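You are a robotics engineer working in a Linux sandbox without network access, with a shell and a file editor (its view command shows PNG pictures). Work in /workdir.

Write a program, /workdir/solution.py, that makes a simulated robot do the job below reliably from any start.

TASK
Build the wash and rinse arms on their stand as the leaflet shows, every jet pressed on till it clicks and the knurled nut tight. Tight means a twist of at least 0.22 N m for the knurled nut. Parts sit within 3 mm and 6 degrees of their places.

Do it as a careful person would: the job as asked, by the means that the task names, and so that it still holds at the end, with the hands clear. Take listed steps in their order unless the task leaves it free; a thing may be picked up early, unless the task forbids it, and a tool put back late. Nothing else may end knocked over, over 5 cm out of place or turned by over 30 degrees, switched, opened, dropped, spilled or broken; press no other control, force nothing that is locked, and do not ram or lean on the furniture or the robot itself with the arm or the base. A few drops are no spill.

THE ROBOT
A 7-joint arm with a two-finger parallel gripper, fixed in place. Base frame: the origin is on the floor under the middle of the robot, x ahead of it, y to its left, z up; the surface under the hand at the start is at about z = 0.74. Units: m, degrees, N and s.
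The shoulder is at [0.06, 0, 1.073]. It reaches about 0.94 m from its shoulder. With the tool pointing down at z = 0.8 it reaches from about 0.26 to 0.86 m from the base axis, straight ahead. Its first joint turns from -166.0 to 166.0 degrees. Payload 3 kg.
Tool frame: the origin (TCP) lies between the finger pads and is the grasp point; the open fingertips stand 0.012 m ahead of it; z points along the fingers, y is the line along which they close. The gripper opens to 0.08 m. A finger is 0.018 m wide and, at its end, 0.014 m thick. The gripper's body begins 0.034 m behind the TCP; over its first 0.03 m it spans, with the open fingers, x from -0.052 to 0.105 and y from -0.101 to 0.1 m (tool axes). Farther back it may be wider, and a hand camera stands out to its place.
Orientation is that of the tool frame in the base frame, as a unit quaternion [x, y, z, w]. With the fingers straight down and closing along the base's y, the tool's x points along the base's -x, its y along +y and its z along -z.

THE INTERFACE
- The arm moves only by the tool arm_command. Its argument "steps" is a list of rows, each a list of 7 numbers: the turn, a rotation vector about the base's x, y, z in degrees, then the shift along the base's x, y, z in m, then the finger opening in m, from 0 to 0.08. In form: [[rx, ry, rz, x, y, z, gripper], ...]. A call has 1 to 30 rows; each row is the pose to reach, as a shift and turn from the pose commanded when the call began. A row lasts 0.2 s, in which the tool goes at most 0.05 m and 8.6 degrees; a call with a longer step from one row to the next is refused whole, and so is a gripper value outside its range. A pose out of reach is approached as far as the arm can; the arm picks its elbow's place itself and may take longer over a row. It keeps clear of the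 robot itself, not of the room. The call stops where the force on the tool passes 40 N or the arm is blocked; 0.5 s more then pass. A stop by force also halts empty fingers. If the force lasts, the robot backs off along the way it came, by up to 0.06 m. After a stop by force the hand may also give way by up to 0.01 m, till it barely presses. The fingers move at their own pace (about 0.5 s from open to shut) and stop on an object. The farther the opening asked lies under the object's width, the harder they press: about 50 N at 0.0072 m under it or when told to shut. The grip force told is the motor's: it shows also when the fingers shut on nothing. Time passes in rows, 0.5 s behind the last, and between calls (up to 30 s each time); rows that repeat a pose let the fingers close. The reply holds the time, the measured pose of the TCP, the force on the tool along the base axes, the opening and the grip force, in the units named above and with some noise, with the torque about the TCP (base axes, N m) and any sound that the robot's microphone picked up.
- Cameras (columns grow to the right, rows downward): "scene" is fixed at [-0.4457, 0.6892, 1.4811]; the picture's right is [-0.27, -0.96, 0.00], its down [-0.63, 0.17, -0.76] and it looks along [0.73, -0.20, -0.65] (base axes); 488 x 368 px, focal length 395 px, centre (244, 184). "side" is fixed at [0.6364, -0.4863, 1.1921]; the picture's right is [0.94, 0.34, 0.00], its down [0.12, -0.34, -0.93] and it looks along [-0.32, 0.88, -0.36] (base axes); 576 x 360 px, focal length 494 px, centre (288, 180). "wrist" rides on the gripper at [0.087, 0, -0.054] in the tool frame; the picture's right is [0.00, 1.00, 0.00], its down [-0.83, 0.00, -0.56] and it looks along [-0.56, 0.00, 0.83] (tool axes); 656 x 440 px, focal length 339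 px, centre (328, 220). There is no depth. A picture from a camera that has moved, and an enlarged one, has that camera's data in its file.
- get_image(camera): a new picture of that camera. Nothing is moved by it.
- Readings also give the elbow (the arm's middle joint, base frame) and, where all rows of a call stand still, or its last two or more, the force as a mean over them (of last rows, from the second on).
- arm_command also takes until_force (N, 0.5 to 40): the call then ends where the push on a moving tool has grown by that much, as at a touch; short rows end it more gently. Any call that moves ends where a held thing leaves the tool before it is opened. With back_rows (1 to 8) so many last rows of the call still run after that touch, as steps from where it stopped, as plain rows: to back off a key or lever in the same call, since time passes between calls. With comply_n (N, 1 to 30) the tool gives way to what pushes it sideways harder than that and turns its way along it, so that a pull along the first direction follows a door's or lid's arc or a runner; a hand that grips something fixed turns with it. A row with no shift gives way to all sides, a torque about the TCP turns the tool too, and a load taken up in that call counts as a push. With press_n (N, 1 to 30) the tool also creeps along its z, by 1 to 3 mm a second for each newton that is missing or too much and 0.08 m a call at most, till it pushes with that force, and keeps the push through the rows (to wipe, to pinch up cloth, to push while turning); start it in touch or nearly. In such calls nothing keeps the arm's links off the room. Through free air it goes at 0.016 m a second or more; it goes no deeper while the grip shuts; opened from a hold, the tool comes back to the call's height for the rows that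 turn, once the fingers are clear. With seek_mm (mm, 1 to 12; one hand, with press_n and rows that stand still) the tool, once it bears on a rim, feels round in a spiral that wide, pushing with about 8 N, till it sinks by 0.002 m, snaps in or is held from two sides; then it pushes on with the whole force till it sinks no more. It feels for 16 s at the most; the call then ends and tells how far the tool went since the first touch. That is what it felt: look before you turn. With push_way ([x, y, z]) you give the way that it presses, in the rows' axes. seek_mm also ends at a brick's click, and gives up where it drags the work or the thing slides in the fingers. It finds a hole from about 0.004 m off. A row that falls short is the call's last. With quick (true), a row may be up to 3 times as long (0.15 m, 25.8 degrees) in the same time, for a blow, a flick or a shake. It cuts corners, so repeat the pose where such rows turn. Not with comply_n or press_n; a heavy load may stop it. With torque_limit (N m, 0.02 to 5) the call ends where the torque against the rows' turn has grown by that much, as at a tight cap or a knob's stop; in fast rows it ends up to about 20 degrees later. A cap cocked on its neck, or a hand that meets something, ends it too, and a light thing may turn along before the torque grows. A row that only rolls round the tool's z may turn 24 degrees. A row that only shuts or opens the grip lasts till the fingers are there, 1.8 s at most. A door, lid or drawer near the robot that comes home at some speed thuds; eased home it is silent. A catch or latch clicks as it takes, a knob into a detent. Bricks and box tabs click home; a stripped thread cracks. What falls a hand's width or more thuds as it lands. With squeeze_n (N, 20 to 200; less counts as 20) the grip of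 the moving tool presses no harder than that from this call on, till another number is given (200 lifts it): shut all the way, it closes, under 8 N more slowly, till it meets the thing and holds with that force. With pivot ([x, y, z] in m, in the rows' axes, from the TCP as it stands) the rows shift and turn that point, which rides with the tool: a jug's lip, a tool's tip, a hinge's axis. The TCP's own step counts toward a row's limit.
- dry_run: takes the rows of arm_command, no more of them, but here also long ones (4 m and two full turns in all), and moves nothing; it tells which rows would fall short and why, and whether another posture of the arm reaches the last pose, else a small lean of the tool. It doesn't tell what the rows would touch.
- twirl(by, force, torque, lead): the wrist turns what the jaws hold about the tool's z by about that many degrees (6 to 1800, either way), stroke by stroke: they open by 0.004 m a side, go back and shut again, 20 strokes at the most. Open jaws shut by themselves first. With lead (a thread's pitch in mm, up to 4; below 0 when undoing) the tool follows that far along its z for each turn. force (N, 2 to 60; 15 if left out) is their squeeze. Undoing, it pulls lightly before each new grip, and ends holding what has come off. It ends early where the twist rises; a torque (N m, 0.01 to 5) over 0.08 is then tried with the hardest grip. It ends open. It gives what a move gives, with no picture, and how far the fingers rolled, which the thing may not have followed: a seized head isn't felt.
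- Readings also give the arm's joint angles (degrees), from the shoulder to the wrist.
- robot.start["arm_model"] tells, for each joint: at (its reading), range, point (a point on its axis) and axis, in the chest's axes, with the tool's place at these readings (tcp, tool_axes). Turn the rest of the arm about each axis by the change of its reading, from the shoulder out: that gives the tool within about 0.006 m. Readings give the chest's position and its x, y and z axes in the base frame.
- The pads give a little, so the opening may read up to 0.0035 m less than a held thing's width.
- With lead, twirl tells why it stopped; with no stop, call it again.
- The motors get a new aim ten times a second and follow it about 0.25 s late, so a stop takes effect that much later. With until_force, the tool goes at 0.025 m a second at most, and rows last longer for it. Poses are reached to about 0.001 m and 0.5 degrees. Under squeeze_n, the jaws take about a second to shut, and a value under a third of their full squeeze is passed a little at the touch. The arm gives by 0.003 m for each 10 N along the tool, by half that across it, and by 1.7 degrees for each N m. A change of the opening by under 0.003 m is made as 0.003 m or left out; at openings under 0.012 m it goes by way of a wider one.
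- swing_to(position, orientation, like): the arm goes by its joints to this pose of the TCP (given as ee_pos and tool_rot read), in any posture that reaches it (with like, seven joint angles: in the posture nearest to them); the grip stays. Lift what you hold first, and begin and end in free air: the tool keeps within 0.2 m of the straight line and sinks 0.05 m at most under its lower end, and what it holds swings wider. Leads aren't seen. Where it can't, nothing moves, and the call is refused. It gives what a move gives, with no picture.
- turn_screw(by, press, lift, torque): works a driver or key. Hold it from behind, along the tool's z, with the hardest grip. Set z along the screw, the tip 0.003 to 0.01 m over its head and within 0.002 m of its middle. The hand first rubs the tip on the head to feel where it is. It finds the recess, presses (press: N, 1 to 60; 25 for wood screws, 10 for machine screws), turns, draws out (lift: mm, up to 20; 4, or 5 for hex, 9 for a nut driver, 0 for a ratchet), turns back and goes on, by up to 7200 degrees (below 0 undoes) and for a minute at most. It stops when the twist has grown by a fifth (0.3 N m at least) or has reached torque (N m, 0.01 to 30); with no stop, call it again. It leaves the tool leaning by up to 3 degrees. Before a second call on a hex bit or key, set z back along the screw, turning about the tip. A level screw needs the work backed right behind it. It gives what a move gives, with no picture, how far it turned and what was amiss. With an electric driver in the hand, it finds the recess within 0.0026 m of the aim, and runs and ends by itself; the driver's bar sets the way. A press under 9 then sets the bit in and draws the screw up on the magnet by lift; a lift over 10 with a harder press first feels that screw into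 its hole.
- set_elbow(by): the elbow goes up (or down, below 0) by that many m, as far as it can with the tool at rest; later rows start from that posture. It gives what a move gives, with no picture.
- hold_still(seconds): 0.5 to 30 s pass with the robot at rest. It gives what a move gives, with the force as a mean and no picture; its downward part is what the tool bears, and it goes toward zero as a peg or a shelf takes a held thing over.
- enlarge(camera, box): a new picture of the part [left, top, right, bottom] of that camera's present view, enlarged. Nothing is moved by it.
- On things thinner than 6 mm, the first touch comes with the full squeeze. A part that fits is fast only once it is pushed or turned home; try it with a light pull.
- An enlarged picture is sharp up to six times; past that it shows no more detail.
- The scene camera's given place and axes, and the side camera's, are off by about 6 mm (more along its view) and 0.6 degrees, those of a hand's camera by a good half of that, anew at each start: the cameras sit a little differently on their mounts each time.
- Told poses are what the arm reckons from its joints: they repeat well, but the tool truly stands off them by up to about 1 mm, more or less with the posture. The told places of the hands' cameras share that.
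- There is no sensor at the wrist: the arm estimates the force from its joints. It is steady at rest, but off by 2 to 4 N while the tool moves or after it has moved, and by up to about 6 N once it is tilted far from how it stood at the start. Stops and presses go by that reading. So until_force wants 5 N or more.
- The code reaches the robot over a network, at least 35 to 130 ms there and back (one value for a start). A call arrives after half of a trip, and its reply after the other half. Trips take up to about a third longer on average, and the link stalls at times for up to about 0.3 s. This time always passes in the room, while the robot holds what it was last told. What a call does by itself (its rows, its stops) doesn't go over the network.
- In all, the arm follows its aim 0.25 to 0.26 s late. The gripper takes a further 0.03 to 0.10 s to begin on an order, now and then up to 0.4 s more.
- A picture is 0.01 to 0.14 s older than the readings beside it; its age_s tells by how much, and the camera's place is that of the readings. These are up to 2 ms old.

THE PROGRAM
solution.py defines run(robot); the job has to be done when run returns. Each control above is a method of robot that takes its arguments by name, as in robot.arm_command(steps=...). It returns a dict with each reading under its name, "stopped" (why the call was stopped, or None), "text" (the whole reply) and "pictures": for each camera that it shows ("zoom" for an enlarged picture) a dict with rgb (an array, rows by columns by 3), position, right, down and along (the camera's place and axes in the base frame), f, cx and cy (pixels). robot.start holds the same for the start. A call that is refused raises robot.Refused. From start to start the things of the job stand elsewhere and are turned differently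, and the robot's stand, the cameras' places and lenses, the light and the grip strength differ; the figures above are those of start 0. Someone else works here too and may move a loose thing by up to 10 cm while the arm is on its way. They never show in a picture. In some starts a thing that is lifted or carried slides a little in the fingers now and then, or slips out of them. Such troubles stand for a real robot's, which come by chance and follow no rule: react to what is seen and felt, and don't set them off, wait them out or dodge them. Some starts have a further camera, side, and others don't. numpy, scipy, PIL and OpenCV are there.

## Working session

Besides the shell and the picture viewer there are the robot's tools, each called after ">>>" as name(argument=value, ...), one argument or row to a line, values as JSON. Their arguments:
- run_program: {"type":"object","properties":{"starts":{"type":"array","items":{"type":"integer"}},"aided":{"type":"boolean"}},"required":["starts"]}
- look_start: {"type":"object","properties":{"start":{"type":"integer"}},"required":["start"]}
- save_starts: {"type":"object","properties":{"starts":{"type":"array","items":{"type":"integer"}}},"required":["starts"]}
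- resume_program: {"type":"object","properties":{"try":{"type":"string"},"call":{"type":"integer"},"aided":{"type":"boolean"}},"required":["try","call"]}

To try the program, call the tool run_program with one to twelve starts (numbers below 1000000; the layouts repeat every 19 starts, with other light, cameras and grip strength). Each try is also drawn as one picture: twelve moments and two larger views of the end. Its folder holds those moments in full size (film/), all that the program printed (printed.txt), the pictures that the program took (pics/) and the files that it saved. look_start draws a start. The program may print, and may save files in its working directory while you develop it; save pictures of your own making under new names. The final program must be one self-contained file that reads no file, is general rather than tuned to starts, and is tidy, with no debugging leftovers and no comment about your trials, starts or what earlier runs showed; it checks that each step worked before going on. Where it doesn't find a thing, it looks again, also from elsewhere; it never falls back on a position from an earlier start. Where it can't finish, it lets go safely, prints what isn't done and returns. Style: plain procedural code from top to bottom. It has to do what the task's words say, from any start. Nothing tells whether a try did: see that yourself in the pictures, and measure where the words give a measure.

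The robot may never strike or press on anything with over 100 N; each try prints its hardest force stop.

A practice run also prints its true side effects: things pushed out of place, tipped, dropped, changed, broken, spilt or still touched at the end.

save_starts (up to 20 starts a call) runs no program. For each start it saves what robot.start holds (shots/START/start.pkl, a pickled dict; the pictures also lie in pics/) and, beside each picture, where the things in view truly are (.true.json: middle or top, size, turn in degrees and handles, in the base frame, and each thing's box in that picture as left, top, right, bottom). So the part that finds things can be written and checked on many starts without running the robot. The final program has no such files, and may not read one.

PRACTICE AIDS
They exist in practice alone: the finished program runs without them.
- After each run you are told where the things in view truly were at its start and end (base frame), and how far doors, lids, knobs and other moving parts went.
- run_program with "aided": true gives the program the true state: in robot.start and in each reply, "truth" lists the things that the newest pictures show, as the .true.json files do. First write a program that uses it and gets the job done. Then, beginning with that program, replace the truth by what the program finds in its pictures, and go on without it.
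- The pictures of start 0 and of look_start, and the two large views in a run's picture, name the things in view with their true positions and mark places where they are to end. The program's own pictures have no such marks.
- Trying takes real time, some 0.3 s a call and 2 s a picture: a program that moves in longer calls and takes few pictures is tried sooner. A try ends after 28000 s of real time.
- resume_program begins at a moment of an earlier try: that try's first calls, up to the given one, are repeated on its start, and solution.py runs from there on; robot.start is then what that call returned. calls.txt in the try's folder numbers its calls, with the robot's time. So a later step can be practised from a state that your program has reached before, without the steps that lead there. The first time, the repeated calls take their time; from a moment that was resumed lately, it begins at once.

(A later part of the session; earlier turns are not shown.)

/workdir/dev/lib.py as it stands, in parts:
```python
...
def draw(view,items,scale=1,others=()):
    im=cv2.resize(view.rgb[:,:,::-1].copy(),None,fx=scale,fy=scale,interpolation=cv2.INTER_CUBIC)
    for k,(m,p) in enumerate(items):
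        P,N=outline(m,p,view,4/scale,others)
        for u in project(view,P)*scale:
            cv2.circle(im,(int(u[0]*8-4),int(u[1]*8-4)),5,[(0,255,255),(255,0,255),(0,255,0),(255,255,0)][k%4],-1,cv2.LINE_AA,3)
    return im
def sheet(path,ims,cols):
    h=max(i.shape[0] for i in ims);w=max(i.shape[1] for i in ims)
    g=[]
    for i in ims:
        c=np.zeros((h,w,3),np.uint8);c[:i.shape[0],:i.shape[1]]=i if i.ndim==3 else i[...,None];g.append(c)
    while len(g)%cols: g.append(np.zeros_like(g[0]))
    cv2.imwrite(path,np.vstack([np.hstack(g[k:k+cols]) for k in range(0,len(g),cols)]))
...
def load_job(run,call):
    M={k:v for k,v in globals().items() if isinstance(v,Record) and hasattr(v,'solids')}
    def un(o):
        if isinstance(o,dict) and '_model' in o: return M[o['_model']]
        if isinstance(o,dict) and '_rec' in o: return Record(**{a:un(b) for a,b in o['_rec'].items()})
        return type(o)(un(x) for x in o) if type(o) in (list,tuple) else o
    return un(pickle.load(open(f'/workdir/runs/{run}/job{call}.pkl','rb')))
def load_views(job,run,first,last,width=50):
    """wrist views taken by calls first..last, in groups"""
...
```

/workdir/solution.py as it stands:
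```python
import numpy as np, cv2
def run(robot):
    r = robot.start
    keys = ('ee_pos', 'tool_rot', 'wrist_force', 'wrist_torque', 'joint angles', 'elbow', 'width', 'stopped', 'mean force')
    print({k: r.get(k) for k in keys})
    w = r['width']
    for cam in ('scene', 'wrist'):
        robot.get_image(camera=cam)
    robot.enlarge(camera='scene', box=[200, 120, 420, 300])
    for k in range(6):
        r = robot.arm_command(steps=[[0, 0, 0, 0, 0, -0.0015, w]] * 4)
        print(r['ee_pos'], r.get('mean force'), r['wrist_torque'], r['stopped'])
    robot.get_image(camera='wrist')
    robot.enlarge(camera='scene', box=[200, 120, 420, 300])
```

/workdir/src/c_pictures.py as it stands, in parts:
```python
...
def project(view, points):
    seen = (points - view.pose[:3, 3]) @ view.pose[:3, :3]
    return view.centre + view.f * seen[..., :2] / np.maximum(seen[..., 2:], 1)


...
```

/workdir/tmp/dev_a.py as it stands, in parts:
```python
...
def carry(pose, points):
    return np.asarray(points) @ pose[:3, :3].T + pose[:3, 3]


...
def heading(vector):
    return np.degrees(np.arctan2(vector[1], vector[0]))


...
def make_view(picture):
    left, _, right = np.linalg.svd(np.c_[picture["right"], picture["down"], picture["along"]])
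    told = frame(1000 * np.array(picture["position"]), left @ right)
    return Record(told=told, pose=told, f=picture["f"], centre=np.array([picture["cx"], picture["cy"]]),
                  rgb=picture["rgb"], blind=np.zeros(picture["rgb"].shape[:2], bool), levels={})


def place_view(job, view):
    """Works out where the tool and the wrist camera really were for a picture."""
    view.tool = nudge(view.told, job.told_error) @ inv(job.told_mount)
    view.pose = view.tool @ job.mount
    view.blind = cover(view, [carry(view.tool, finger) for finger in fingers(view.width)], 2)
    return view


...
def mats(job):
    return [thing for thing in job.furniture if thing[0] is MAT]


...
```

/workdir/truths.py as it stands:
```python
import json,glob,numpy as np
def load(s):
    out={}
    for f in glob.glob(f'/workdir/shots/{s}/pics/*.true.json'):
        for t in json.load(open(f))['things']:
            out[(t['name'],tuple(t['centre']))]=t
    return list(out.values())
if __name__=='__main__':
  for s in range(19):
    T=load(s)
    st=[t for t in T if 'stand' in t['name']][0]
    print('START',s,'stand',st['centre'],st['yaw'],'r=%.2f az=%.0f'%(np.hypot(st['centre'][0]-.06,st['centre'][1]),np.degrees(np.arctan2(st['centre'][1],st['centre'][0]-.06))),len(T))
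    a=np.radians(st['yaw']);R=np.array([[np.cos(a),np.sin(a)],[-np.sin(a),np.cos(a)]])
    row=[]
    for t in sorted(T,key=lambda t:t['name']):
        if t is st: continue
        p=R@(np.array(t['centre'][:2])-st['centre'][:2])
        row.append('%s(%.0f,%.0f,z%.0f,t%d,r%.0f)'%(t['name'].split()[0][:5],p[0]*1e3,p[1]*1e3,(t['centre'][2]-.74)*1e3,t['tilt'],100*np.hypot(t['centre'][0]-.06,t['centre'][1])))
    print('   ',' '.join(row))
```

```bash
cd /workdir && cp tmp/dev_a.py solution.py && cat dev/lib.py && ls runs/033_start1010/pics runs/032_start1010/*.pkl
```

```text
import glob,pickle,sys,time,json
sys.path.insert(0,'/workdir')
for _f in sorted(glob.glob('/workdir/src/[a-y]*.py')):
    exec(compile(open(_f).read(),_f,'exec'),globals())
import truths
from types import SimpleNamespace
np.set_printoptions(suppress=True,precision=2,linewidth=200)
STARTS=[0,1,3,4,6,7,8,9,12,14,16,18]
def load_survey(s):
    log=pickle.load(open(f'/workdir/runs/012_start{s}/survey.pkl','rb'))
    job=SimpleNamespace(arm=log['arm'],table=740.0,told_error=np.zeros(6),mount=log['mount'],told_mount=log['mount'])
    return job,log
def flat(groups): return [v for g in groups for v in g]
def draw(view,items,scale=1,others=()):
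    im=cv2.resize(view.rgb[:,:,::-1].copy(),None,fx=scale,fy=scale,interpolation=cv2.INTER_CUBIC)
    for k,(m,p) in enumerate(items):
        P,N=outline(m,p,view,4/scale,others)
        for u in project(view,P)*scale:
            cv2.circle(im,(int(u[0]*8-4),int(u[1]*8-4)),5,[(0,255,255),(255,0,255),(0,255,0),(255,255,0)][k%4],-1,cv2.LINE_AA,3)
    return im
def sheet(path,ims,cols):
    h=max(i.shape[0] for i in ims);w=max(i.shape[1] for i in ims)
    g=[]
    for i in ims:
        c=np.zeros((h,w,3),np.uint8);c[:i.shape[0],:i.shape[1]]=i if i.ndim==3 else i[...,None];g.append(c)
    while len(g)%cols: g.append(np.zeros_like(g[0]))
    cv2.imwrite(path,np.vstack([np.hstack(g[k:k+cols]) for k in range(0,len(g),cols)]))
def load_cal(s): return pickle.load(open(f'/workdir/tmp/cal{s}.pkl','rb'))
def start_views(s):
    st=pickle.load(open(f'/workdir/shots/{s}/start.pkl','rb'))
    return {k:make_view(p) for k,p in st['pictures'].items()}
def tune(build,D,cases,steps,reaches,slack,verbose=True):
    """cases: list of [pose,views]; coordinate search on the mean fit score"""
    D=dict(D)
    def ev(D,keep=False):
        m=build(**D); t=0
        for c in cases:
            f=fit(m,c[0],c[1],reaches,slack); t+=f.score
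            if keep: c[0]=f.pose
        return t/len(cases)
    for scale in (1,.5):
        for k,st in steps.items():
            xs=D[k]+st*scale*np.arange(-2,3); ys=np.array([ev({**D,k:x}) for x in xs])
            i=ys.argmax(); D[k]=float(xs[i])
            if 0<i<4: D[k]+=float(st*scale*.5*(ys[i-1]-ys[i+1])/(ys[i-1]-2*ys[i]+ys[i+1]))
            ev(D,True)
            if verbose: print(k,round(D[k],2),ys.round(3))
    return D
MODELS={m.name:m for m in (WASHER,BUSH,NUT,BLACK_JET,RED_JET,BLUE_JET,LONG_ARM,SHORT_ARM)}
def load_close(s,run='013'):
    log=pickle.load(open(f'/workdir/runs/{run}_start{s}/close.pkl','rb'))
    job=Record(**log['job'],built=[],barren=[],loose=[]); job.furniture=list(zip((LEAFLET,MAT,MAT),log['furniture']))
    return job,log
def load_job(run,call):
    M={k:v for k,v in globals().items() if isinstance(v,Record) and hasattr(v,'solids')}
    def un(o):
        if isinstance(o,dict) and '_model' in o: return M[o['_model']]
        if isinstance(o,dict) and '_rec' in o: return Record(**{a:un(b) for a,b in o['_rec'].items()})
        return type(o)(un(x) for x in o) if type(o) in (list,tuple) else o
    return un(pickle.load(open(f'/workdir/runs/{run}/job{call}.pkl','rb')))
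def load_views(job,run,first,last,width=50):
    """wrist views taken by calls first..last, in groups"""
    from PIL import Image
    calls=[l.split() for l in open(f'/workdir/runs/{run}/calls.txt') if l[0].isdigit()]
    nums=[(int(c[0]),c[3]) for c in calls if c[3] in('get_image','enlarge')]
    out=[]
    files=sorted((f for f in glob.glob(f'/workdir/runs/{run}/pics/*.json') if '/000_' not in f),key=lambda f:int(f.split('/')[-1].split('_')[0]))
    for f,(n,kind) in zip(files[::-1][::-1],nums[len(nums)-len(files):]):
        if first<=n<=last:
            if 'scene' in f or 'side' in f: continue
            p=json.load(open(f)); p['rgb']=np.array(Image.open(glob.glob(f[:-4]+'[pj][np]g')[0]).convert('RGB'))
            v=make_view(p); v.width=width; v.call=n; place_view(job,v)
            if kind=='enlarge' and out: out[-1].append(v)
            else: out.append([v])
    return out
runs/032_start1010/job129.pkl
runs/032_start1010/job158.pkl
runs/032_start1010/job198.pkl
runs/032_start1010/job256.pkl
runs/032_start1010/job292.pkl
runs/032_start1010/job331.pkl
runs/032_start1010/job367.pkl
runs/032_start1010/job404.pkl
runs/032_start1010/job442.pkl
runs/032_start1010/job480.pkl
runs/032_start1010/job510.pkl
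runs/032_start1010/job540.pkl
runs/032_start1010/job577.pkl
runs/032_start1010/job615.pkl
runs/032_start1010/job650.pkl
runs/032_start1010/job67.pkl
runs/032_start1010/job713.pkl
runs/032_start1010/job751.pkl
runs/032_start1010/job810.pkl
runs/032_start1010/job847.pkl
runs/032_start1010/job907.pkl
runs/032_start1010/job937.pkl
runs/032_start1010/job98.pkl

runs/033_start1010/pics:
602_scene.json
602_scene.png
603_wrist.json
603_wrist.png
604_zoom.json
604_zoom.png
611_wrist.json
611_wrist.png
612_zoom.json
612_zoom.png
```

```bash
cd /workdir && cat > dev/m1.py <<'E'
exec(open('/workdir/dev/lib.py').read())
from PIL import Image
job=load_job('032_start1010',540)
for m,p in job.furniture: print(m is MAT, (inv(job.stand)@p)[:3,3], heading((inv(job.stand)@p)[:3,0]))
ims=[]
for n in ('543_wrist','551_wrist'):
    f=f'/workdir/runs/032_start1010/pics/{n}'
    p=json.load(open(f+'.json')); p['rgb']=np.array(Image.open(f+'.png').convert('RGB'))
    v=make_view(p); v.width=50; place_view(job,v)
    ims.append(draw(v,mats(job)))
for n in ('603_wrist','604_zoom'):
    ims.append(cv2.imread(f'/workdir/runs/033_start1010/pics/{n}.png'))
sheet('/workdir/tmp/m1.png',ims,2)
E
python3 dev/m1.py
```

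```text
False [-43.01 229.72   0.21] -1.9582827049922056
False [223.56 120.63  18.63] -90.7276741802458
True [-295.51   -0.76    0.21] -0.189815634475733
True [283.91  -5.73   0.2 ] -0.3481568126163769
```

View /workdir/tmp/m1.png

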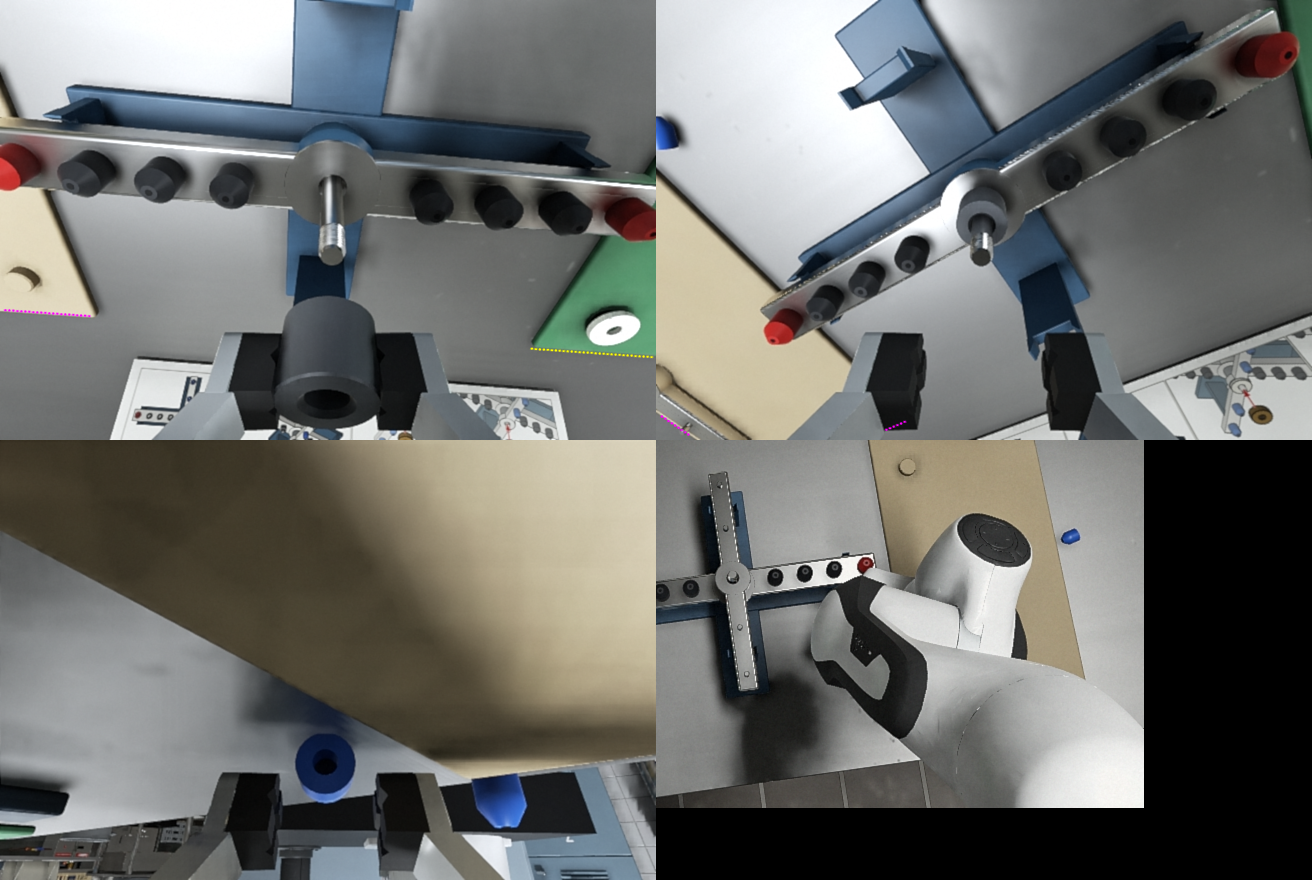

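```bash
cd /workdir && cat > dev/m1.py <<'E'
exec(open('/workdir/dev/lib.py').read())
job=load_job('032_start1010',540)
gs=load_views(job,'032_start1010',541,552)+load_views(job,'032_start1010',36,43)
ims=[]
for g in gs:
    v=g[0]; im=v.rgb[:,:,::-1].copy()
    for m,p in mats(job):
        c=carry(p,MAT.solids[0][[1,3,7,5,1]])
        for a,b in zip(c[:-1],c[1:]):
            P=np.linspace(a,b,60)
            P=P[carry(inv(v.pose),P)[:,2]>10]
            for u in project(v,P): cv2.circle(im,(int(u[0]*8-4),int(u[1]*8-4)),8,(255,0,255),-1,cv2.LINE_AA,3)
    ims.append(im)
sheet('/workdir/tmp/m1.png',ims[:3]+ims[-3:],2)
E
python3 dev/m1.py; cat src/c_pictures.py
```

```text
# ---------------------------------------------------------------- pictures

def make_view(picture):
    left, _, right = np.linalg.svd(np.c_[picture["right"], picture["down"], picture["along"]])
    told = frame(1000 * np.array(picture["position"]), left @ right)
    return Record(told=told, pose=told, f=picture["f"], centre=np.array([picture["cx"], picture["cy"]]),
                  rgb=picture["rgb"], blind=np.zeros(picture["rgb"].shape[:2], bool), levels={})


def place_view(job, view):
    """Works out where the tool and the wrist camera really were for a picture."""
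    view.tool = nudge(view.told, job.told_error) @ inv(job.told_mount)
    view.pose = view.tool @ job.mount
    view.blind = cover(view, [carry(view.tool, finger) for finger in fingers(view.width)], 2)
    return view


def project(view, points):
    seen = (points - view.pose[:3, 3]) @ view.pose[:3, :3]
    return view.centre + view.f * seen[..., :2] / np.maximum(seen[..., 2:], 1)


def in_front(camera, solid):
    """The part of a convex solid that lies ahead of a camera at that pose."""
    depth = (solid - camera[:3, 3]) @ camera[:3, 2:3] - 30
    ahead = depth[:, 0] > 0
    share = depth[ahead, None] / (depth[ahead, None] - depth[~ahead])
    cuts = solid[ahead, None] + share * (solid[~ahead] - solid[ahead, None])
    return np.vstack([solid[ahead], cuts.reshape(-1, 3)])


def silhouette(view, solid, pose=np.eye(4)):
    """Those corners of a convex solid at that pose that make up its outline in a view."""
    solid = in_front(inv(pose) @ view.pose, solid)
    if len(solid) < 3:
        return solid[:0]
    pixels = project(view, carry(pose, solid)).astype(np.float32)
    return solid[cv2.convexHull(pixels, returnPoints=False)[:, 0]]


def cover(view, solids, margin=0):
    """The pixels that these solids take up, grown by a margin."""
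    mask = np.zeros(view.rgb.shape[:2], np.uint8)
    for corners in filter(len, (silhouette(view, solid) for solid in solids)):
        cv2.fillConvexPoly(mask, project(view, corners).astype(np.int32), 1)
    return cv2.dilate(mask, np.ones((2 * margin + 1,) * 2, np.uint8)) > 0


def wrist_view(job, picture):
    view = make_view(picture)
    view.width, view.read = 1000 * job.reading["width"], tool_pose(job)
    return place_view(job, view)


def look(job, target=None, size=90):
    """A wrist picture and, given a target, an enlargement that shows size mm around it."""
    wide = wrist_view(job, job.robot.get_image(camera="wrist")["pictures"]["wrist"])
    if target is None:
        return [wide]
    whole = np.array(wide.rgb.shape[1::-1], float)
    zoom = np.clip(whole[1] * norm(target - wide.pose[:3, 3]) / (wide.f * size), 1.2, 6)
    half = whole / zoom / 2
    middle = np.clip(project(wide, target), half, whole - half)
    box = [float(side) for side in np.r_[middle - half, middle + half]]
    return [wide, wrist_view(job, job.robot.enlarge(camera="wrist", box=box)["pictures"]["zoom"])]


def softened(view, scale=1):
    """The picture shrunk by that scale and smoothed, and the slope that its grain has."""
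    if scale not in view.levels:
        image = view.rgb.astype(np.float32)
        image = cv2.resize(image, None, fx=1 / scale, fy=1 / scale, interpolation=cv2.INTER_AREA)
        image = cv2.GaussianBlur(image, (0, 0), 0.8)
        view.levels[scale] = image, np.median(norm(image[::4, 2:] - image[::4, :-2], axis=2)) / 2
    return view.levels[scale]


# ---------------------------------------------------------------- matching models to edges

def blocked(planes, points, eye):
    """Whether a convex solid lies between each point and the eye."""
    height = points @ planes[:, :3].T + planes[:, 3]
    rate = (eye - points) @ planes[:, :3].T
    crossing = -height / np.where(rate == 0, 1e-9, rate)
    return (np.where(rate < 0, crossing, 0).max(1, initial=0)
            < np.where(rate >= 0, crossing, 1).min(1, initial=1))


def outline(model, pose, view, spacing, others=()):
    """Points on the model's edges that show in the view, and the edges' normals in the picture."""
    eye = carry(inv(pose), view.pose[:3, 3])
    loops = [(silhouette(view, solid, pose), k) for k, solid in enumerate(model.solids)]
    loops += [(loop, -1) for loop, side in model.lines
              if side == 0 or side * unit(eye - loop.mean(0))[2] > 0.25]
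    points, normals, owners = [np.zeros((0, 3))], [np.zeros((0, 2))], [[]]
    for loop, k in (entry for entry in loops if len(entry[0])):
        loop = np.vstack([loop, loop[:1]])
        steps = np.diff(project(view, carry(pose, loop)), axis=0)
        along = np.r_[0, np.cumsum(norm(steps, axis=1))]
        stations = np.arange(spacing / 2, along[-1], max(spacing, along[-1] / 800))
        i = np.searchsorted(along, stations) - 1
        depth = np.maximum(carry(inv(view.pose) @ pose, loop)[:, 2], 1)
        near, far = (along[i + 1] - stations) / depth[i], (stations - along[i]) / depth[i + 1]
        points.append(loop[i] + (far / (near + far))[:, None] * (loop[i + 1] - loop[i]))
        normals.append(unit(steps[i]) @ [[0, -1], [1, 0]])
        owners.append(np.full(len(i), k))
    points, normals, owners = np.vstack(points), np.vstack(normals), np.concatenate(owners)
    pixels = project(view, carry(pose, points))
    shown = ((pixels > 4) & (pixels < np.array(view.rgb.shape[1::-1]) - 4)).all(1)
    shown &= points[:, 2] >= model.floor
    if model.solids:
        shown[shown] = ~view.blind[tuple(pixels[shown].astype(int).T[::-1])]
    probes = points + 0.25 * normals @ view.pose[:3, :2].T @ pose[:3, :3]
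    probes += np.where(owners < 0, 2, -0.8)[:, None] * unit(eye - probes)
    for k, planes in enumerate(model.faces):
        tested = shown & (owners != k)
        shown[tested] = ~blocked(planes, probes[tested], eye)
    for other, place in others:
        relative = inv(place) @ pose
        for planes in other.faces:
            shown[shown] = ~blocked(planes, carry(relative, probes[shown]), carry(relative, eye))
    return carry(pose, points[shown]), normals[shown]


def find_edges(image, grain, pixels, normals, reach):
    """How far along each normal the likeliest edge lies, and how distinct it is (0 to 1)."""
    steps = np.arange(-reach - 1.5, reach + 1.6, 0.5)
    tangents = normals @ [[0, 1], [-1, 0]]
    lanes = []
    for lane in (-1.5, 0, 1.5):
        at = (pixels + lane * tangents - 0.5)[:, None] + steps[:, None] * normals[:, None]
        lanes.append(cv2.remap(image, at.astype(np.float32), None, cv2.INTER_LINEAR,
                               borderMode=cv2.BORDER_REPLICATE))
    profile = sum(lanes) / 3
    slope = norm(profile[:, 4:] - profile[:, :-4], axis=2) / 2
    askew = norm(lanes[2] - lanes[0], axis=2)[:, 3:-3] / 3
    before, here, after = slope[:, :-2], slope[:, 1:-1], slope[:, 2:]
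    distinct = here ** 2 / (here ** 2 + 6 * askew ** 2 + (2 * grain + 1) ** 2)
    distinct *= (here >= before) & (here >= after)
    steps = steps[3:-3]
    merit = distinct * here ** 0.3 * np.exp(-0.8 * (steps / reach) ** 2)
    best = np.arange(len(pixels)), merit.argmax(1)
    bend = np.minimum(before + after - 2 * here, -1e-6)[best]
    return steps[best[1]] + 0.25 * np.clip((before - after)[best] / bend, -1, 1), distinct[best]


def edge_terms(model, pose, view, reach, others):
    """For each edge point: its motion with the pose, miss, distinctness, reach and weight."""
    pixel = norm(pose[:3, 3] - view.pose[:3, 3]) / view.f
    scale = 2 ** int(np.clip(np.ceil(np.log2(reach / pixel / 5)), 0, 4))
    points, normals = outline(model, pose, view, 4 * scale, others)
    if len(points) < 6:
        return np.zeros((0, 10))
    span = max(2.0, round(reach / pixel / scale))
    miss, distinct = find_edges(*softened(view, scale), project(view, points) / scale, normals, span)
    seen = carry(inv(view.pose), points)
    across = np.c_[normals, -(normals * seen[:, :2]).sum(1) / seen[:, 2]] @ view.pose[:3, :3].T
    size = scale * seen[:, 2] / view.f
    weight = min(0.25, 16 / len(points)) / (0.12 ** 2 + (0.3 * size) ** 2)
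    return np.c_[across, np.radians(np.cross(points - pose[:3, 3], across)),
                 miss * size, distinct, span * size, weight]


def fit(model, pose, views, reaches, slack, axes=np.eye(3), others=()):
    """Moves a model onto the edges within each reach in turn.

    The slack is how far the pose may be off along and about the axes. The result holds the pose,
    the share of the outline that met an edge, and how closely the edges fix the pose.
    """
    axes = np.kron(np.eye(2), axes)
    prior = axes @ np.diag(1 / np.square(slack)) @ axes.T
    moved = np.zeros(6)
    for reach in reaches:
        terms = np.vstack([np.zeros((0, 10))] + [edge_terms(model, pose, view, reach, others) for view in views])
        if not len(terms):
            return Record(pose=pose, score=0.0, firmness=prior)
        motion, (miss, distinct, span, weight) = terms[:, :6], terms[:, 6:].T
        step = np.zeros(6)
        for softness in (0.6, 0.35, 0.25):
            trust = weight * distinct / (1 + ((miss - motion @ step) / (softness * span)) ** 2)
            firmness = motion.T @ (trust[:, None] * motion) + prior
            step = np.linalg.solve(firmness, motion.T @ (trust * miss) - prior @ moved)
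        moved += step
        pose = nudge(pose, step)
    met = distinct * np.exp(-((miss - motion @ step) / (0.6 * span)) ** 2)
    return Record(pose=pose, score=np.average(met, weights=weight), firmness=firmness)


def best_of(fits):
    return max(fits, key=lambda found: found.score)


# ---------------------------------------------------------------- searching maps of the table

def make_area(origin, xs, ys, cell):
    """A map's extent: the pose of its first cell, the cell's size and the count of cells."""
    return Record(corner=origin @ shift(xs[0], ys[0]), cell=cell,
                  size=(int((xs[1] - xs[0]) / cell), int((ys[1] - ys[0]) / cell)))


def flatten(view, image, area, height):
    """An image of the view, laid out on the area at that height. What isn't seen is not a number."""
    plane = inv(view.pose) @ area.corner @ shift(z=height)
    rays = np.c_[area.cell * plane[:3, :2], plane[:3, 3]]
    lens = np.array([[view.f, 0, view.centre[0] - 0.5], [0, view.f, view.centre[1] - 0.5], [0, 0, 1]])
    image = np.array(image, np.float32)
    image[view.blind] = np.nan
    flat = cv2.warpPerspective(image, lens @ rays, area.size, borderValue=(np.nan,) * 4,
                               flags=cv2.INTER_LINEAR | cv2.WARP_INVERSE_MAP)
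    depth = rays[2, 0] * np.arange(area.size[0]) + rays[2, 1] * np.arange(area.size[1])[:, None]
    flat[depth + rays[2, 2] < 20] = np.nan
    return flat


def peaks(score, apart, count):
    """The cells (column, row) of the highest local maxima."""
    rows, columns = np.nonzero(score >= cv2.dilate(score, np.ones((apart, apart), np.uint8)))
    found = []
    for i in np.argsort(-score[rows, columns])[:20 * count]:
        if all(np.hypot(columns[i] - column, rows[i] - row) > apart / 2 for column, row in found):
            found.append((columns[i], rows[i]))
    return found[:count]


def sweep(area, maps, points, weights, yaws, count=1):
    """The level poses at which a pattern of weighted points answers the maps best."""
    half = int(norm(points, axis=1).max() / area.cell) + 2
    best = np.full(maps[0].shape, -np.inf, np.float32)
    best_yaw = np.zeros(best.shape)
    for yaw in yaws:
        cells = half + np.round(points @ spin("z", yaw)[:2, :2].T / area.cell).astype(int)
        score = 0
        for layer, weight in zip(maps, weights(yaw)):
            kernel = np.zeros((2 * half + 1,) * 2, np.float32)
            np.add.at(kernel, (cells[:, 1], cells[:, 0]), weight)
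            score = score + cv2.filter2D(layer, -1, kernel, borderType=cv2.BORDER_CONSTANT)
        best_yaw[score > best] = yaw
        best = np.maximum(best, score)
    return [(best[row, column], area.corner @ shift(column * area.cell, row * area.cell)
             @ spin("z", best_yaw[row, column])) for column, row in peaks(best, 15, count)]


def edge_maps(views, area, height):
    """The edges that the views agree on at that height, as the cosine and sine of twice their angle."""
    total = 0
    for view in views:
        dy, dx = np.gradient(flatten(view, np.log(softened(view)[0] + 20), area, height), axis=(0, 1))
        strength = (dx * dx + dy * dy).sum(2) + 0.06 ** 2
        layers = [(dx * dx - dy * dy).sum(2), (2 * dx * dy).sum(2), strength]
        total = total + np.nan_to_num(layers / strength)
    return [cv2.GaussianBlur(layer / (total[2] + 0.3), (0, 0), 1) for layer in total[:2]]


def spot_rim(views, rim, area, yaws, count):
    """The level poses at which a closed, level line follows the edges best, with a score each."""
    ends = np.roll(rim, -1, axis=0)
    pieces = [np.linspace(start, end, int(norm(end - start) / 2) + 1, endpoint=False)
              for start, end in zip(rim, ends)]
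    angles = np.repeat([heading(way) + 90 for way in ends - rim], [len(piece) for piece in pieces])

    def weights(yaw):
        doubled = np.radians(2 * (angles + yaw))
        return np.array([np.cos(doubled), np.sin(doubled)]) / len(angles)

    return sweep(area, edge_maps(views, area, rim[0, 2]), np.vstack(pieces)[:, :2], weights, yaws, count)


def mosaic(views, images, area, height):
    """The median of the views' images on the area, and zero where fewer than two of them see it."""
    layers = np.sort([flatten(view, image, area, height) for view, image in zip(views, images)], axis=0)
    count = np.isfinite(layers).sum(0, keepdims=True)
    middle = [np.take_along_axis(layers, np.maximum(count - odd, 0) // 2, 0) for odd in (0, 1)]
    return np.where(count > 1, np.mean(middle, axis=0), 0)[0]
```

View /workdir/tmp/m1.png

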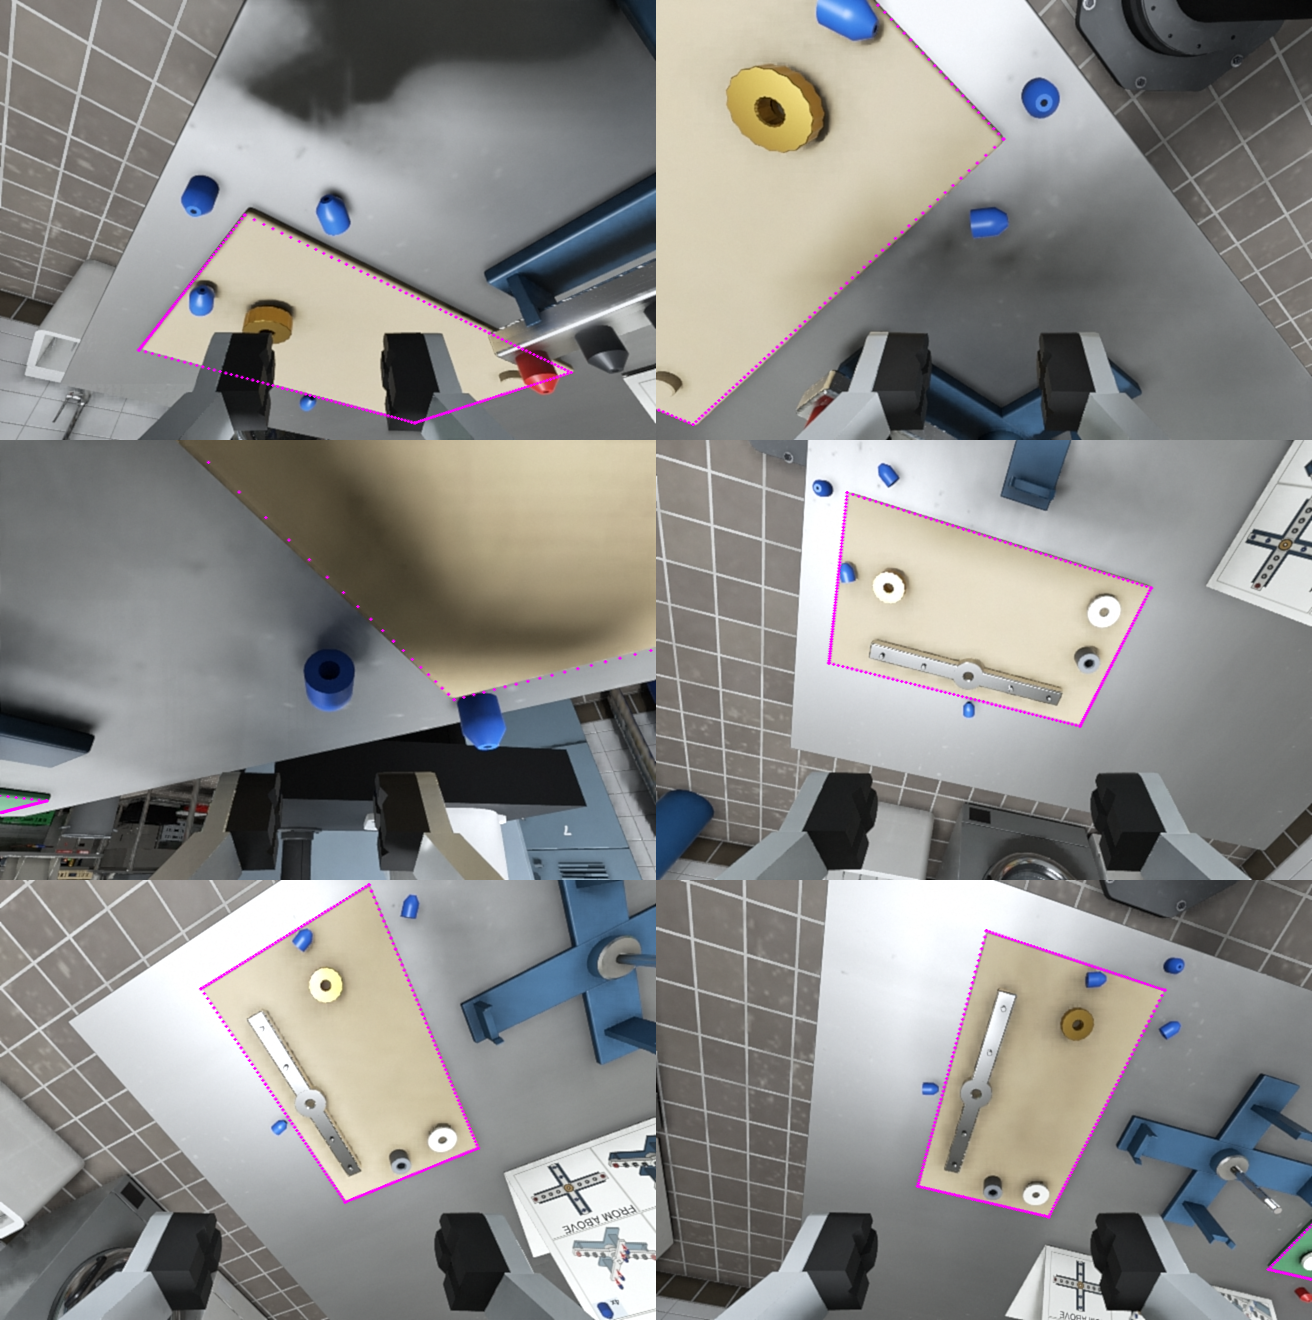

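```bash
cd /workdir && sed -n 925,1000p runs/031_start1010/calls.txt | awk '{printf "%s:%s(%s) ", $1, $4, $2} END {print ""}'; echo; cat runs/031_start1024/printed.txt; awk '{printf "%s:%s ", $1, substr($4,1,1)} END {print ""}' runs/031_start1024/calls.txt | fold -w 3000 | head -3
```

```text
925:arm_command(1291.2) 926:get_image(1291.3) 927:enlarge(1291.4) 928:arm_command(1295.5) 929:get_image(1295.5) 930:enlarge(1295.6) 931:arm_command(1297.6) 932:arm_command(1299.0) 933:get_image(1299.1) 934:enlarge(1299.2) 935:arm_command(1300.2) 936:arm_command(1302.0) 937:arm_command(1303.4) 938:arm_command(1305.0) 939:arm_command(1308.0) 940:get_image(1308.1) 941:enlarge(1308.2) 942:get_image(1308.4) 943:enlarge(1308.5) 944:arm_command(1310.3) 945:arm_command(1311.5) 946:arm_command(1312.9) 947:arm_command(1314.3) 948:arm_command(1316.6) 949:get_image(1316.7) 950:enlarge(1316.8) 951:arm_command(1320.3) 952:get_image(1320.3) 953:enlarge(1320.4) 954:arm_command(1322.3) 955:arm_command(1324.8) 956:arm_command(1326.7) 957:twirl(1394.0) 958:arm_command(1395.3) 959:arm_command(1399.4) 960:get_image(1399.5) 961:enlarge(1399.6) 962:arm_command(1403.1) 963:get_image(1403.2) 964:enlarge(1403.3) 965:arm_command(1405.2) 966:arm_command(1407.6) 967:arm_command(1409.6) 968:twirl(1477.0) 969:arm_command(1478.4) 970:arm_command(1482.7) 971:get_image(1482.8) 972:enlarge(1482.9) 973:arm_command(1486.4) 974:get_image(1486.5) 975:enlarge(1486.6) 976:arm_command(1488.5) 977:arm_command(1491.0) 978:arm_command(1493.0) 979:twirl(1552.1) 980:arm_command(1552.9) 981:arm_command(1553.8) 982:set_elbow(1554.7) 983:swing_to(1556.3) 984:arm_command(1558.9) 985:arm_command(1560.1) 986:arm_command(1562.3) 987:set_elbow(1563.2) 988:swing_to(1568.1) 989:arm_command(1570.7) 990:get_image(1570.8) 991:enlarge(1570.9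) 992:arm_command(1574.8) 993:get_image(1574.9) 994:arm_command(1576.4) 995:set_elbow(1577.3) 996:swing_to(1580.2) 997:arm_command(1581.6) 998:get_image(1581.7) 999:arm_command(1584.0) 1000:get_image(1584.0) 

Step 7: the black jet has been moved
Step 7: the fingers met something beside the black jet
Step 16: the part left the fingers
All parts are on, and the nut is tight.
1:g 2:g 3:g 4:a 5:a 6:s 7:g 8:a 9:g 10:e 11:a 12:g 13:e 14:a 15:g 16:e 17:a 18:g 19:e 20:a 21:g 22:e 23:a 24:g 25:e 26:a 27:g 28:a 29:g 30:a 31:g 32:a 33:g 34:a 35:g 36:a 37:g 38:a 39:g 40:a 41:g 42:a 43:g 44:a 45:g 46:e 47:a 48:g 49:e 50:a 51:g 52:e 53:a 54:g 55:e 56:a 57:g 58:e 59:a 60:g 61:e 62:a 63:g 64:e 65:a 66:g 67:e 68:a 69:g 70:e 71:a 72:g 73:e 74:a 75:g 76:e 77:a 78:g 79:e 80:a 81:a 82:g 83:e 84:a 85:a 86:a 87:a 88:g 89:e 90:a 91:a 92:a 93:a 94:a 95:a 96:g 97:e 98:a 99:g 100:e 101:a 102:g 103:e 104:a 105:g 106:e 107:a 108:a 109:g 110:e 111:a 112:a 113:a 114:a 115:a 116:g 117:e 118:g 119:e 120:a 121:a 122:a 123:a 124:a 125:a 126:g 127:e 128:a 129:g 130:e 131:a 132:g 133:e 134:a 135:g 136:e 137:a 138:a 139:g 140:e 141:a 142:a 143:a 144:a 145:a 146:g 147:e 148:g 149:e 150:a 151:a 152:a 153:a 154:a 155:a 156:g 157:e 158:a 159:g 160:e 161:a 162:g 163:e 164:a 165:g 166:e 167:a 168:a 169:a 170:g 171:e 172:a 173:a 174:a 175:a 176:g 177:e 178:a 179:a 180:a 181:a 182:a 183:a 184:a 185:s 186:s 187:a 188:g 189:e 190:a 191:g 192:e 193:a 194:a 195:g 196:e 197:a 198:a 199:a 200:a 201:a 202:g 203:e 204:g 205:e 206:a 207:a 208:a 209:a 210:a 211:a 212:a 213:a 214:a 215:a 216:a 217:a 218:a 219:a 220:a 221:a 222:g 223:e 224:a 225:g 226:e 227:a 228:g 229:e 230:a 231:a 232:g 233:e 234:a 235:a 236:a 237:a 238:a 239:g 240:e 241:g 242:e 243:a 244:a 245:a 246:a 247:a 248:a 249:a 250:a 251:a 252:a 253:a 254:a 255:a 256:a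 257:a 258:g 259:e 260:a 261:g 262:e 263:a 264:g 265:e 266:a 267:a 268:g 269:e 270:a 271:a 272:a 273:a 274:a 275:g 276:e 277:g 278:e 279:a 280:a 281:a 282:a 283:a 284:a 285:a 286:a 287:a 288:a 289:a 290:a 291:a 292:a 293:a 294:g 295:e 296:a 297:g 298:e 299:a 300:g 301:e 302:a 303:a 304:g 305:e 306:a 307:a 308:a 309:a 310:a 311:a 312:g 313:e 314:g 315:e 316:a 317:a 318:a 319:a 320:a 321:a 322:a 323:a 324:a 325:a 326:a 327:a 328:a 329:a 330:a 331:g 332:e 333:a 334:g 335:e 336:a 337:g 338:e 339:a 340:a 341:g 342:e 343:a 344:a 345:g 346:e 347:a 348:s 349:s 350:a 351:g 352:a 353:g 354:a 355:g 356:a 357:g 358:a 359:a 360:g 361:a 362:g 363:a 364:g 365:a 366:g 367:a 368:a 369:g 370:e 371:a 372:g 373:e 374:a 375:a 376:g 377:e 378:a 379:a 380:a 381:g 382:g 383:g 384:a 385:a 386:s 387:s 388:g 389:a 390:g 391:e 392:a 393:g 394:a 395:g 396:a 397:g 398:a 399:g 400:a 401:g 402:a 403:g 404:a 405:g 406:a 407:g 408:a 409:g 410:e 411:a 412:g 413:e 414:a 415:a 416:g 417:e 418:a 419:a 420:a 421:a 422:a 423:a 424:g 425:e 426:g 427:e 428:a 429:a 430:a 431:a 432:a 433:a 434:a 435:a 436:a 437:a 438:a 439:a 440:a 441:a 442:a 443:g 444:e 445:a 446:g 447:e 448:a 449:g 450:e 451:a 452:a 453:g 454:e 455:a 456:a 457:a 458:a 459:a 460:a 461:g 462:e 463:g 464:e 465:a 466:a 467:a 468:a 469:a 470:a 471:a 472:a 473:a 474:a 475:a 476:a 477:a 478:a 479:g 480:e 481:a 482:g 483:e 484:a 485:g 486:e 487:a 488:a 489:g 490:e 491:a 492:a 493:a 494:a 495:a 496:g 497:e 498:g 499:e 500:a 501:a 502:a 503:a 504:a 505:a 506:a 507:a 508:a 509:a 510:a 511:a 512:a 513:a 514:a 515:a 516:a 517:a 518:g 
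519:e 520:a 521:g 522:e 523:a 524:g 525:e 526:a 527:a 528:g 529:e 530:a 531:a 532:a 533:a 534:a 535:s 536:s 537:a 538:g 539:e 540:g 541:e 542:a 543:a 544:a 545:a 546:a 547:a 548:a 549:a 550:a 551:a 552:a 553:a 554:a 555:a 556:a 557:a 558:a 559:a 560:a 561:g 562:e 563:a 564:g 565:e 566:a 567:g 568:e 569:a 570:a 571:g 572:e 573:a 574:a 575:a 576:a 577:a 578:g 579:e 580:g 581:e 582:a 583:a 584:a 585:a 586:a 587:a 588:g 589:e 590:a 591:g 592:e 593:a 594:a 595:g 596:e 597:a 598:g 599:e 600:a 601:a 602:g 603:e 604:a 605:a 606:a 607:a 608:a 609:g 610:e 611:g 612:e 613:a 614:a 615:a 616:a 617:a 618:a 619:g 620:e 621:a 622:g 623:e 624:a 625:a 626:g 627:e 628:a 629:g 630:e 631:a 632:a 633:g 634:e 635:a 636:a 637:a 638:a 639:g 640:e 641:a 642:a 643:a 644:a 645:a 646:a 647:g 648:e 649:a 650:g 651:e 652:a 653:a 654:g 655:e 656:a 657:a 658:a 659:a 660:a 661:a 662:g 663:e 664:g 665:e 666:a 667:a 668:a 669:a 670:a 671:a 672:a 673:a 674:a 675:a 676:a 677:a 678:a 679:a 680:a 681:a 682:a 683:g 684:e 685:a 686:g 687:e 688:a 689:g 690:e 691:a 692:a 693:g 694:e 695:a 696:a 697:a 698:a 699:g 700:e 701:a 702:a 703:a 704:a 705:a 706:a 707:g 708:e 709:a 710:g 711:e 712:a 713:a 714:g 715:e 716:a 717:a 718:a 719:a 720:a 721:a 722:g 723:e 724:g 725:e 726:a 727:a 728:a 729:a 730:a 731:a 732:a 733:a 734:a 735:a 736:a 737:a 738:a 739:a 740:a 741:a 742:a 743:a 744:a 745:g 746:e 747:a 748:g 749:e 750:a 751:g 752:e 753:a 754:a 755:g 756:e 757:a 758:a 759:a 760:a 761:g 762:e 763:a 764:a 765:a 766:a 767:a 768:g 769:e 770:a 771:g 772:e 773:a 774:a 775:g 776:e 777:a 778:a 779:a 780:a 781:a 782:g 783:e 784:g 785:e 786:a 787:a 788:a 789:a 790:a 791:a 792:a 793:a 794:a 795:a 796:a 797:a 798:a 799:a 800:g 801:e 802:a 803:g 804:e 805:a 806:g 807:e 808:a 809:a 810:g 811:e 812:a 813:a 814:a 815:a 816:a 817:a 818:g 819:e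 820:a 821:s 822:s 823:a 824:g 825:a 826:g 827:a 828:g 829:a 830:g 831:a 832:g 833:a 834:g 835:a 836:g 837:a 838:g 839:e 840:a 841:g 842:e 843:a 844:g 845:e 846:a 847:a 848:g 849:e 850:a 851:g 852:e 853:a 854:a 855:g 856:e 857:a 858:a 859:a 860:a 861:g 862:e 863:a 864:a 865:a 866:a 867:a 868:g 869:e 870:a 871:g 872:e 873:a 874:a 875:g 876:e 877:a 878:a 879:a 880:a 881:g 882:e 883:a 884:a 885:a 886:a 887:a 888:g 889:e 890:a 891:g 892:e 893:a 894:a 895:g 896:e 897:a 898:a 899:a 900:a 901:a 902:g 903:e 904:g 905:e 906:a 907:a 908:a 909:a 910:a 911:a 912:a 913:a 914:a 915:a 916:a 917:a 918:a 919:a 920:a 921:g 922:e 923:a 924:g 925:e 926:a 927:g 928:e 929:a 930:a 931:g 932:e 933:a 934:a 935:a 936:a 937:a 938:g 939:e 940:g 941:e 942:a 943:a 944:a 945:a 946:a 947:a 948:g 949:e 950:a 951:g 952:e 953:a 954:g 955:e 956:a 957:g 958:e 959:a 960:a 961:g 962:e 963:a 964:a 965:a 966:a 967:a 968:g 969:e 970:g 971:e 972:a 973:a 974:a 975:a 976:a 977:g 978:e 979:a 980:g 981:e 982:a 983:a 984:a 985:t 986:a 987:a 988:g 989:e 990:a 991:g 992:e 993:a 994:a 995:a 996:t 997:a 998:a 999:g 1000:e 1001:a 1002:g 1003:e 1004:a 1005:a 1006:a 1007:t 1008:a 1009:a 1010:g 1011:e 1012:a 1013:g 1014:e 1015:a 10
16:g 1017:e 1018:a 1019:g 1020:e 1021:a 1022:a 
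```

```bash
cd /workdir && cat > solution.py <<'E'
def run(robot):
    r = robot.start
    print(r['text'][:1500])
    robot.get_image(camera='wrist')
    robot.enlarge(camera='wrist', box=[200, 230, 460, 410])
E
sed -n 335,348p runs/031_start1024/calls.txt | tr '\n' ';'; echo;  sed -n 372,388p runs/031_start1024/calls.txt | tr '\n' ';'
```

```text
335 470.1 s enlarge;336 474.1 s arm_command;337 474.2 s get_image;338 474.2 s enlarge;339 476.4 s arm_command;340 478.0 s arm_command;341 478.1 s get_image;342 478.1 s enlarge;343 479.5 s arm_command;344 483.4 s arm_command;345 483.5 s get_image;346 483.5 s enlarge;347 485.6 s arm_command;348 486.5 s set_elbow;
372 527.6 s get_image;373 527.7 s enlarge;374 529.9 s arm_command;375 531.5 s arm_command;376 531.5 s get_image;377 531.6 s enlarge;378 532.5 s arm_command;379 534.5 s arm_command;380 535.9 s arm_command;381 535.9 s get_image;382 536.0 s get_image;383 536.1 s get_image;384 538.1 s arm_command;385 539.8 s arm_command;386 540.7 s set_elbow;387 544.5 s swing_to;388 544.6 s get_image;
```

>>> resume_program(
  try="runs/031_start1010",
  call=979,
)

```text
start 1010: the program ran to its end; ended at 1552 s after 2 calls; force stops 0; side effects: none; picture: runs/034_start1010/film.png
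truly, at the start (base frame, m): spray arm stand middle [0.413, 0.404, 0.792], turned -45.0 degrees; thrust washer middle [0.332, 0.658, 0.758], turned -45.0 degrees; long wash arm middle [0.158, 0.656, 0.76], turned 45.0 degrees; spacer bush middle [0.705, 0.294, 0.759], turned -28.0 degrees; short rinse arm middle [0.655, 0.158, 0.758], turned 45.0 degrees; thrust washer middle [0.658, 0.332, 0.758], turned -45.0 degrees; black wash jet middle [0.165, 0.534, 0.757], turned -52.0 degrees; black wash jet middle [0.245, 0.606, 0.757], turned 143.0 degrees; black wash jet middle [0.294, 0.576, 0.757], turned 33.0 degrees; black wash jet middle [0.189, 0.431, 0.749], turned 47.0 degrees; black wash jet middle [0.19, 0.497, 0.757], turned 23.0 degrees; black wash jet middle [0.192, 0.558, 0.757], turned 118.0 degrees; red drive jet middle [0.299, 0.725, 0.757], turned 127.0 degrees; red drive jet middle [0.351, 0.756, 0.749], turned -7.0 degrees; blue rinse jet middle [0.704, 0.13, 0.748], turned -120.0 degrees; blue rinse jet middle [0.484, 0.105, 0.756], turned -18.0 degrees
truly, at the end (base frame, m): spray arm stand middle [0.413, 0.404, 0.792], turned -45.0 degrees; thrust washer middle [0.413, 0.405, 0.828], turned -120.0 degrees; long wash arm middle [0.412, 0.404, 0.787], turned -45.0 degrees; spacer bush middle [0.413, 0.404, 0.802], turned -56.0 degrees; short rinse arm middle [0.412, 0.404, 0.823], turned 45.0 degrees; thrust washer middle [0.413, 0.404, 0.772], turned -80.0 degrees; black wash jet middle [0.333, 0.484, 0.801], turned 148.0 degrees; black wash jet middle [0.379, 0.438, 0.801], turned -13.0 degrees; black wash jet middle [0.446, 0.371, 0.801], turned 50.0 degrees; black wash jet middle [0.469, 0.348, 0.801], turned 64.0 degrees; black wash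 jet middle [0.492, 0.324, 0.801], turned 30.0 degrees; black wash jet middle [0.356, 0.461, 0.801], turned 2.0 degrees; red drive jet middle [0.517, 0.3, 0.801], turned 127.0 degrees; red drive jet middle [0.308, 0.509, 0.801], turned -81.0 degrees; blue rinse jet middle [0.373, 0.365, 0.835], turned -100.0 degrees; blue rinse jet middle [0.486, 0.478, 0.835], turned 137.0 degrees
time_s: 1552.1
ee_pos: [0.413, 0.4037, 0.8468]
tool_rot: [0.854, 0.521, 0.0, -0.001]
wrist_force: [4.3, -0.9, 1.6]
mean force: [4.25, -0.91, 1.61]
wrist_torque: [0.15, 0.58, -0.08]
width: 0.0496
grip_force: 0.0
joint angles: [125.0, 84.2, -85.3, 123.4, 87.8, 82.9, 119.2]
elbow: [-0.053, 0.3052, 1.098]
chest position: [0.0001, 0.0, 1.0732]
chest axes: [[1.0, 0.0, 0.0], [0.0, 1.0, 0.0], [0.0, 0.0, 1.0]]
fingers rolled: 321.0
strokes: 9
```

```bash
cd /workdir && python3 - <<'E'
import pickle
st=pickle.load(open('shots/0/start.pkl','rb'))
print(st['arm_model']['range'])
E
cat > solution.py <<'E'
def run(robot):
    keys = ('time_s', 'ee_pos', 'tool_rot', 'wrist_force', 'joint angles', 'elbow', 'width', 'stopped', 'fingers rolled', 'strokes')
    r = robot.start
    print([r.get(k) for k in keys])
    r = robot.twirl(by=1080, force=15, torque=0.32, lead=1.5)
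    print([r.get(k) for k in keys])
    w = r['width']
    r = robot.arm_command(steps=[[0, 0, 0, 0, 0, z, w] for z in (0.0083, 0.0167, 0.025, 0.025)])
    print([r.get(k) for k in keys])
E
```

```text
[[-164.0, 164.0], [-99.0, 99.0], [-164.0, 164.0], [6.0, 174.0], [-164.0, 164.0], [-33.0, 179.0], [-209.0, 119.0]]
```

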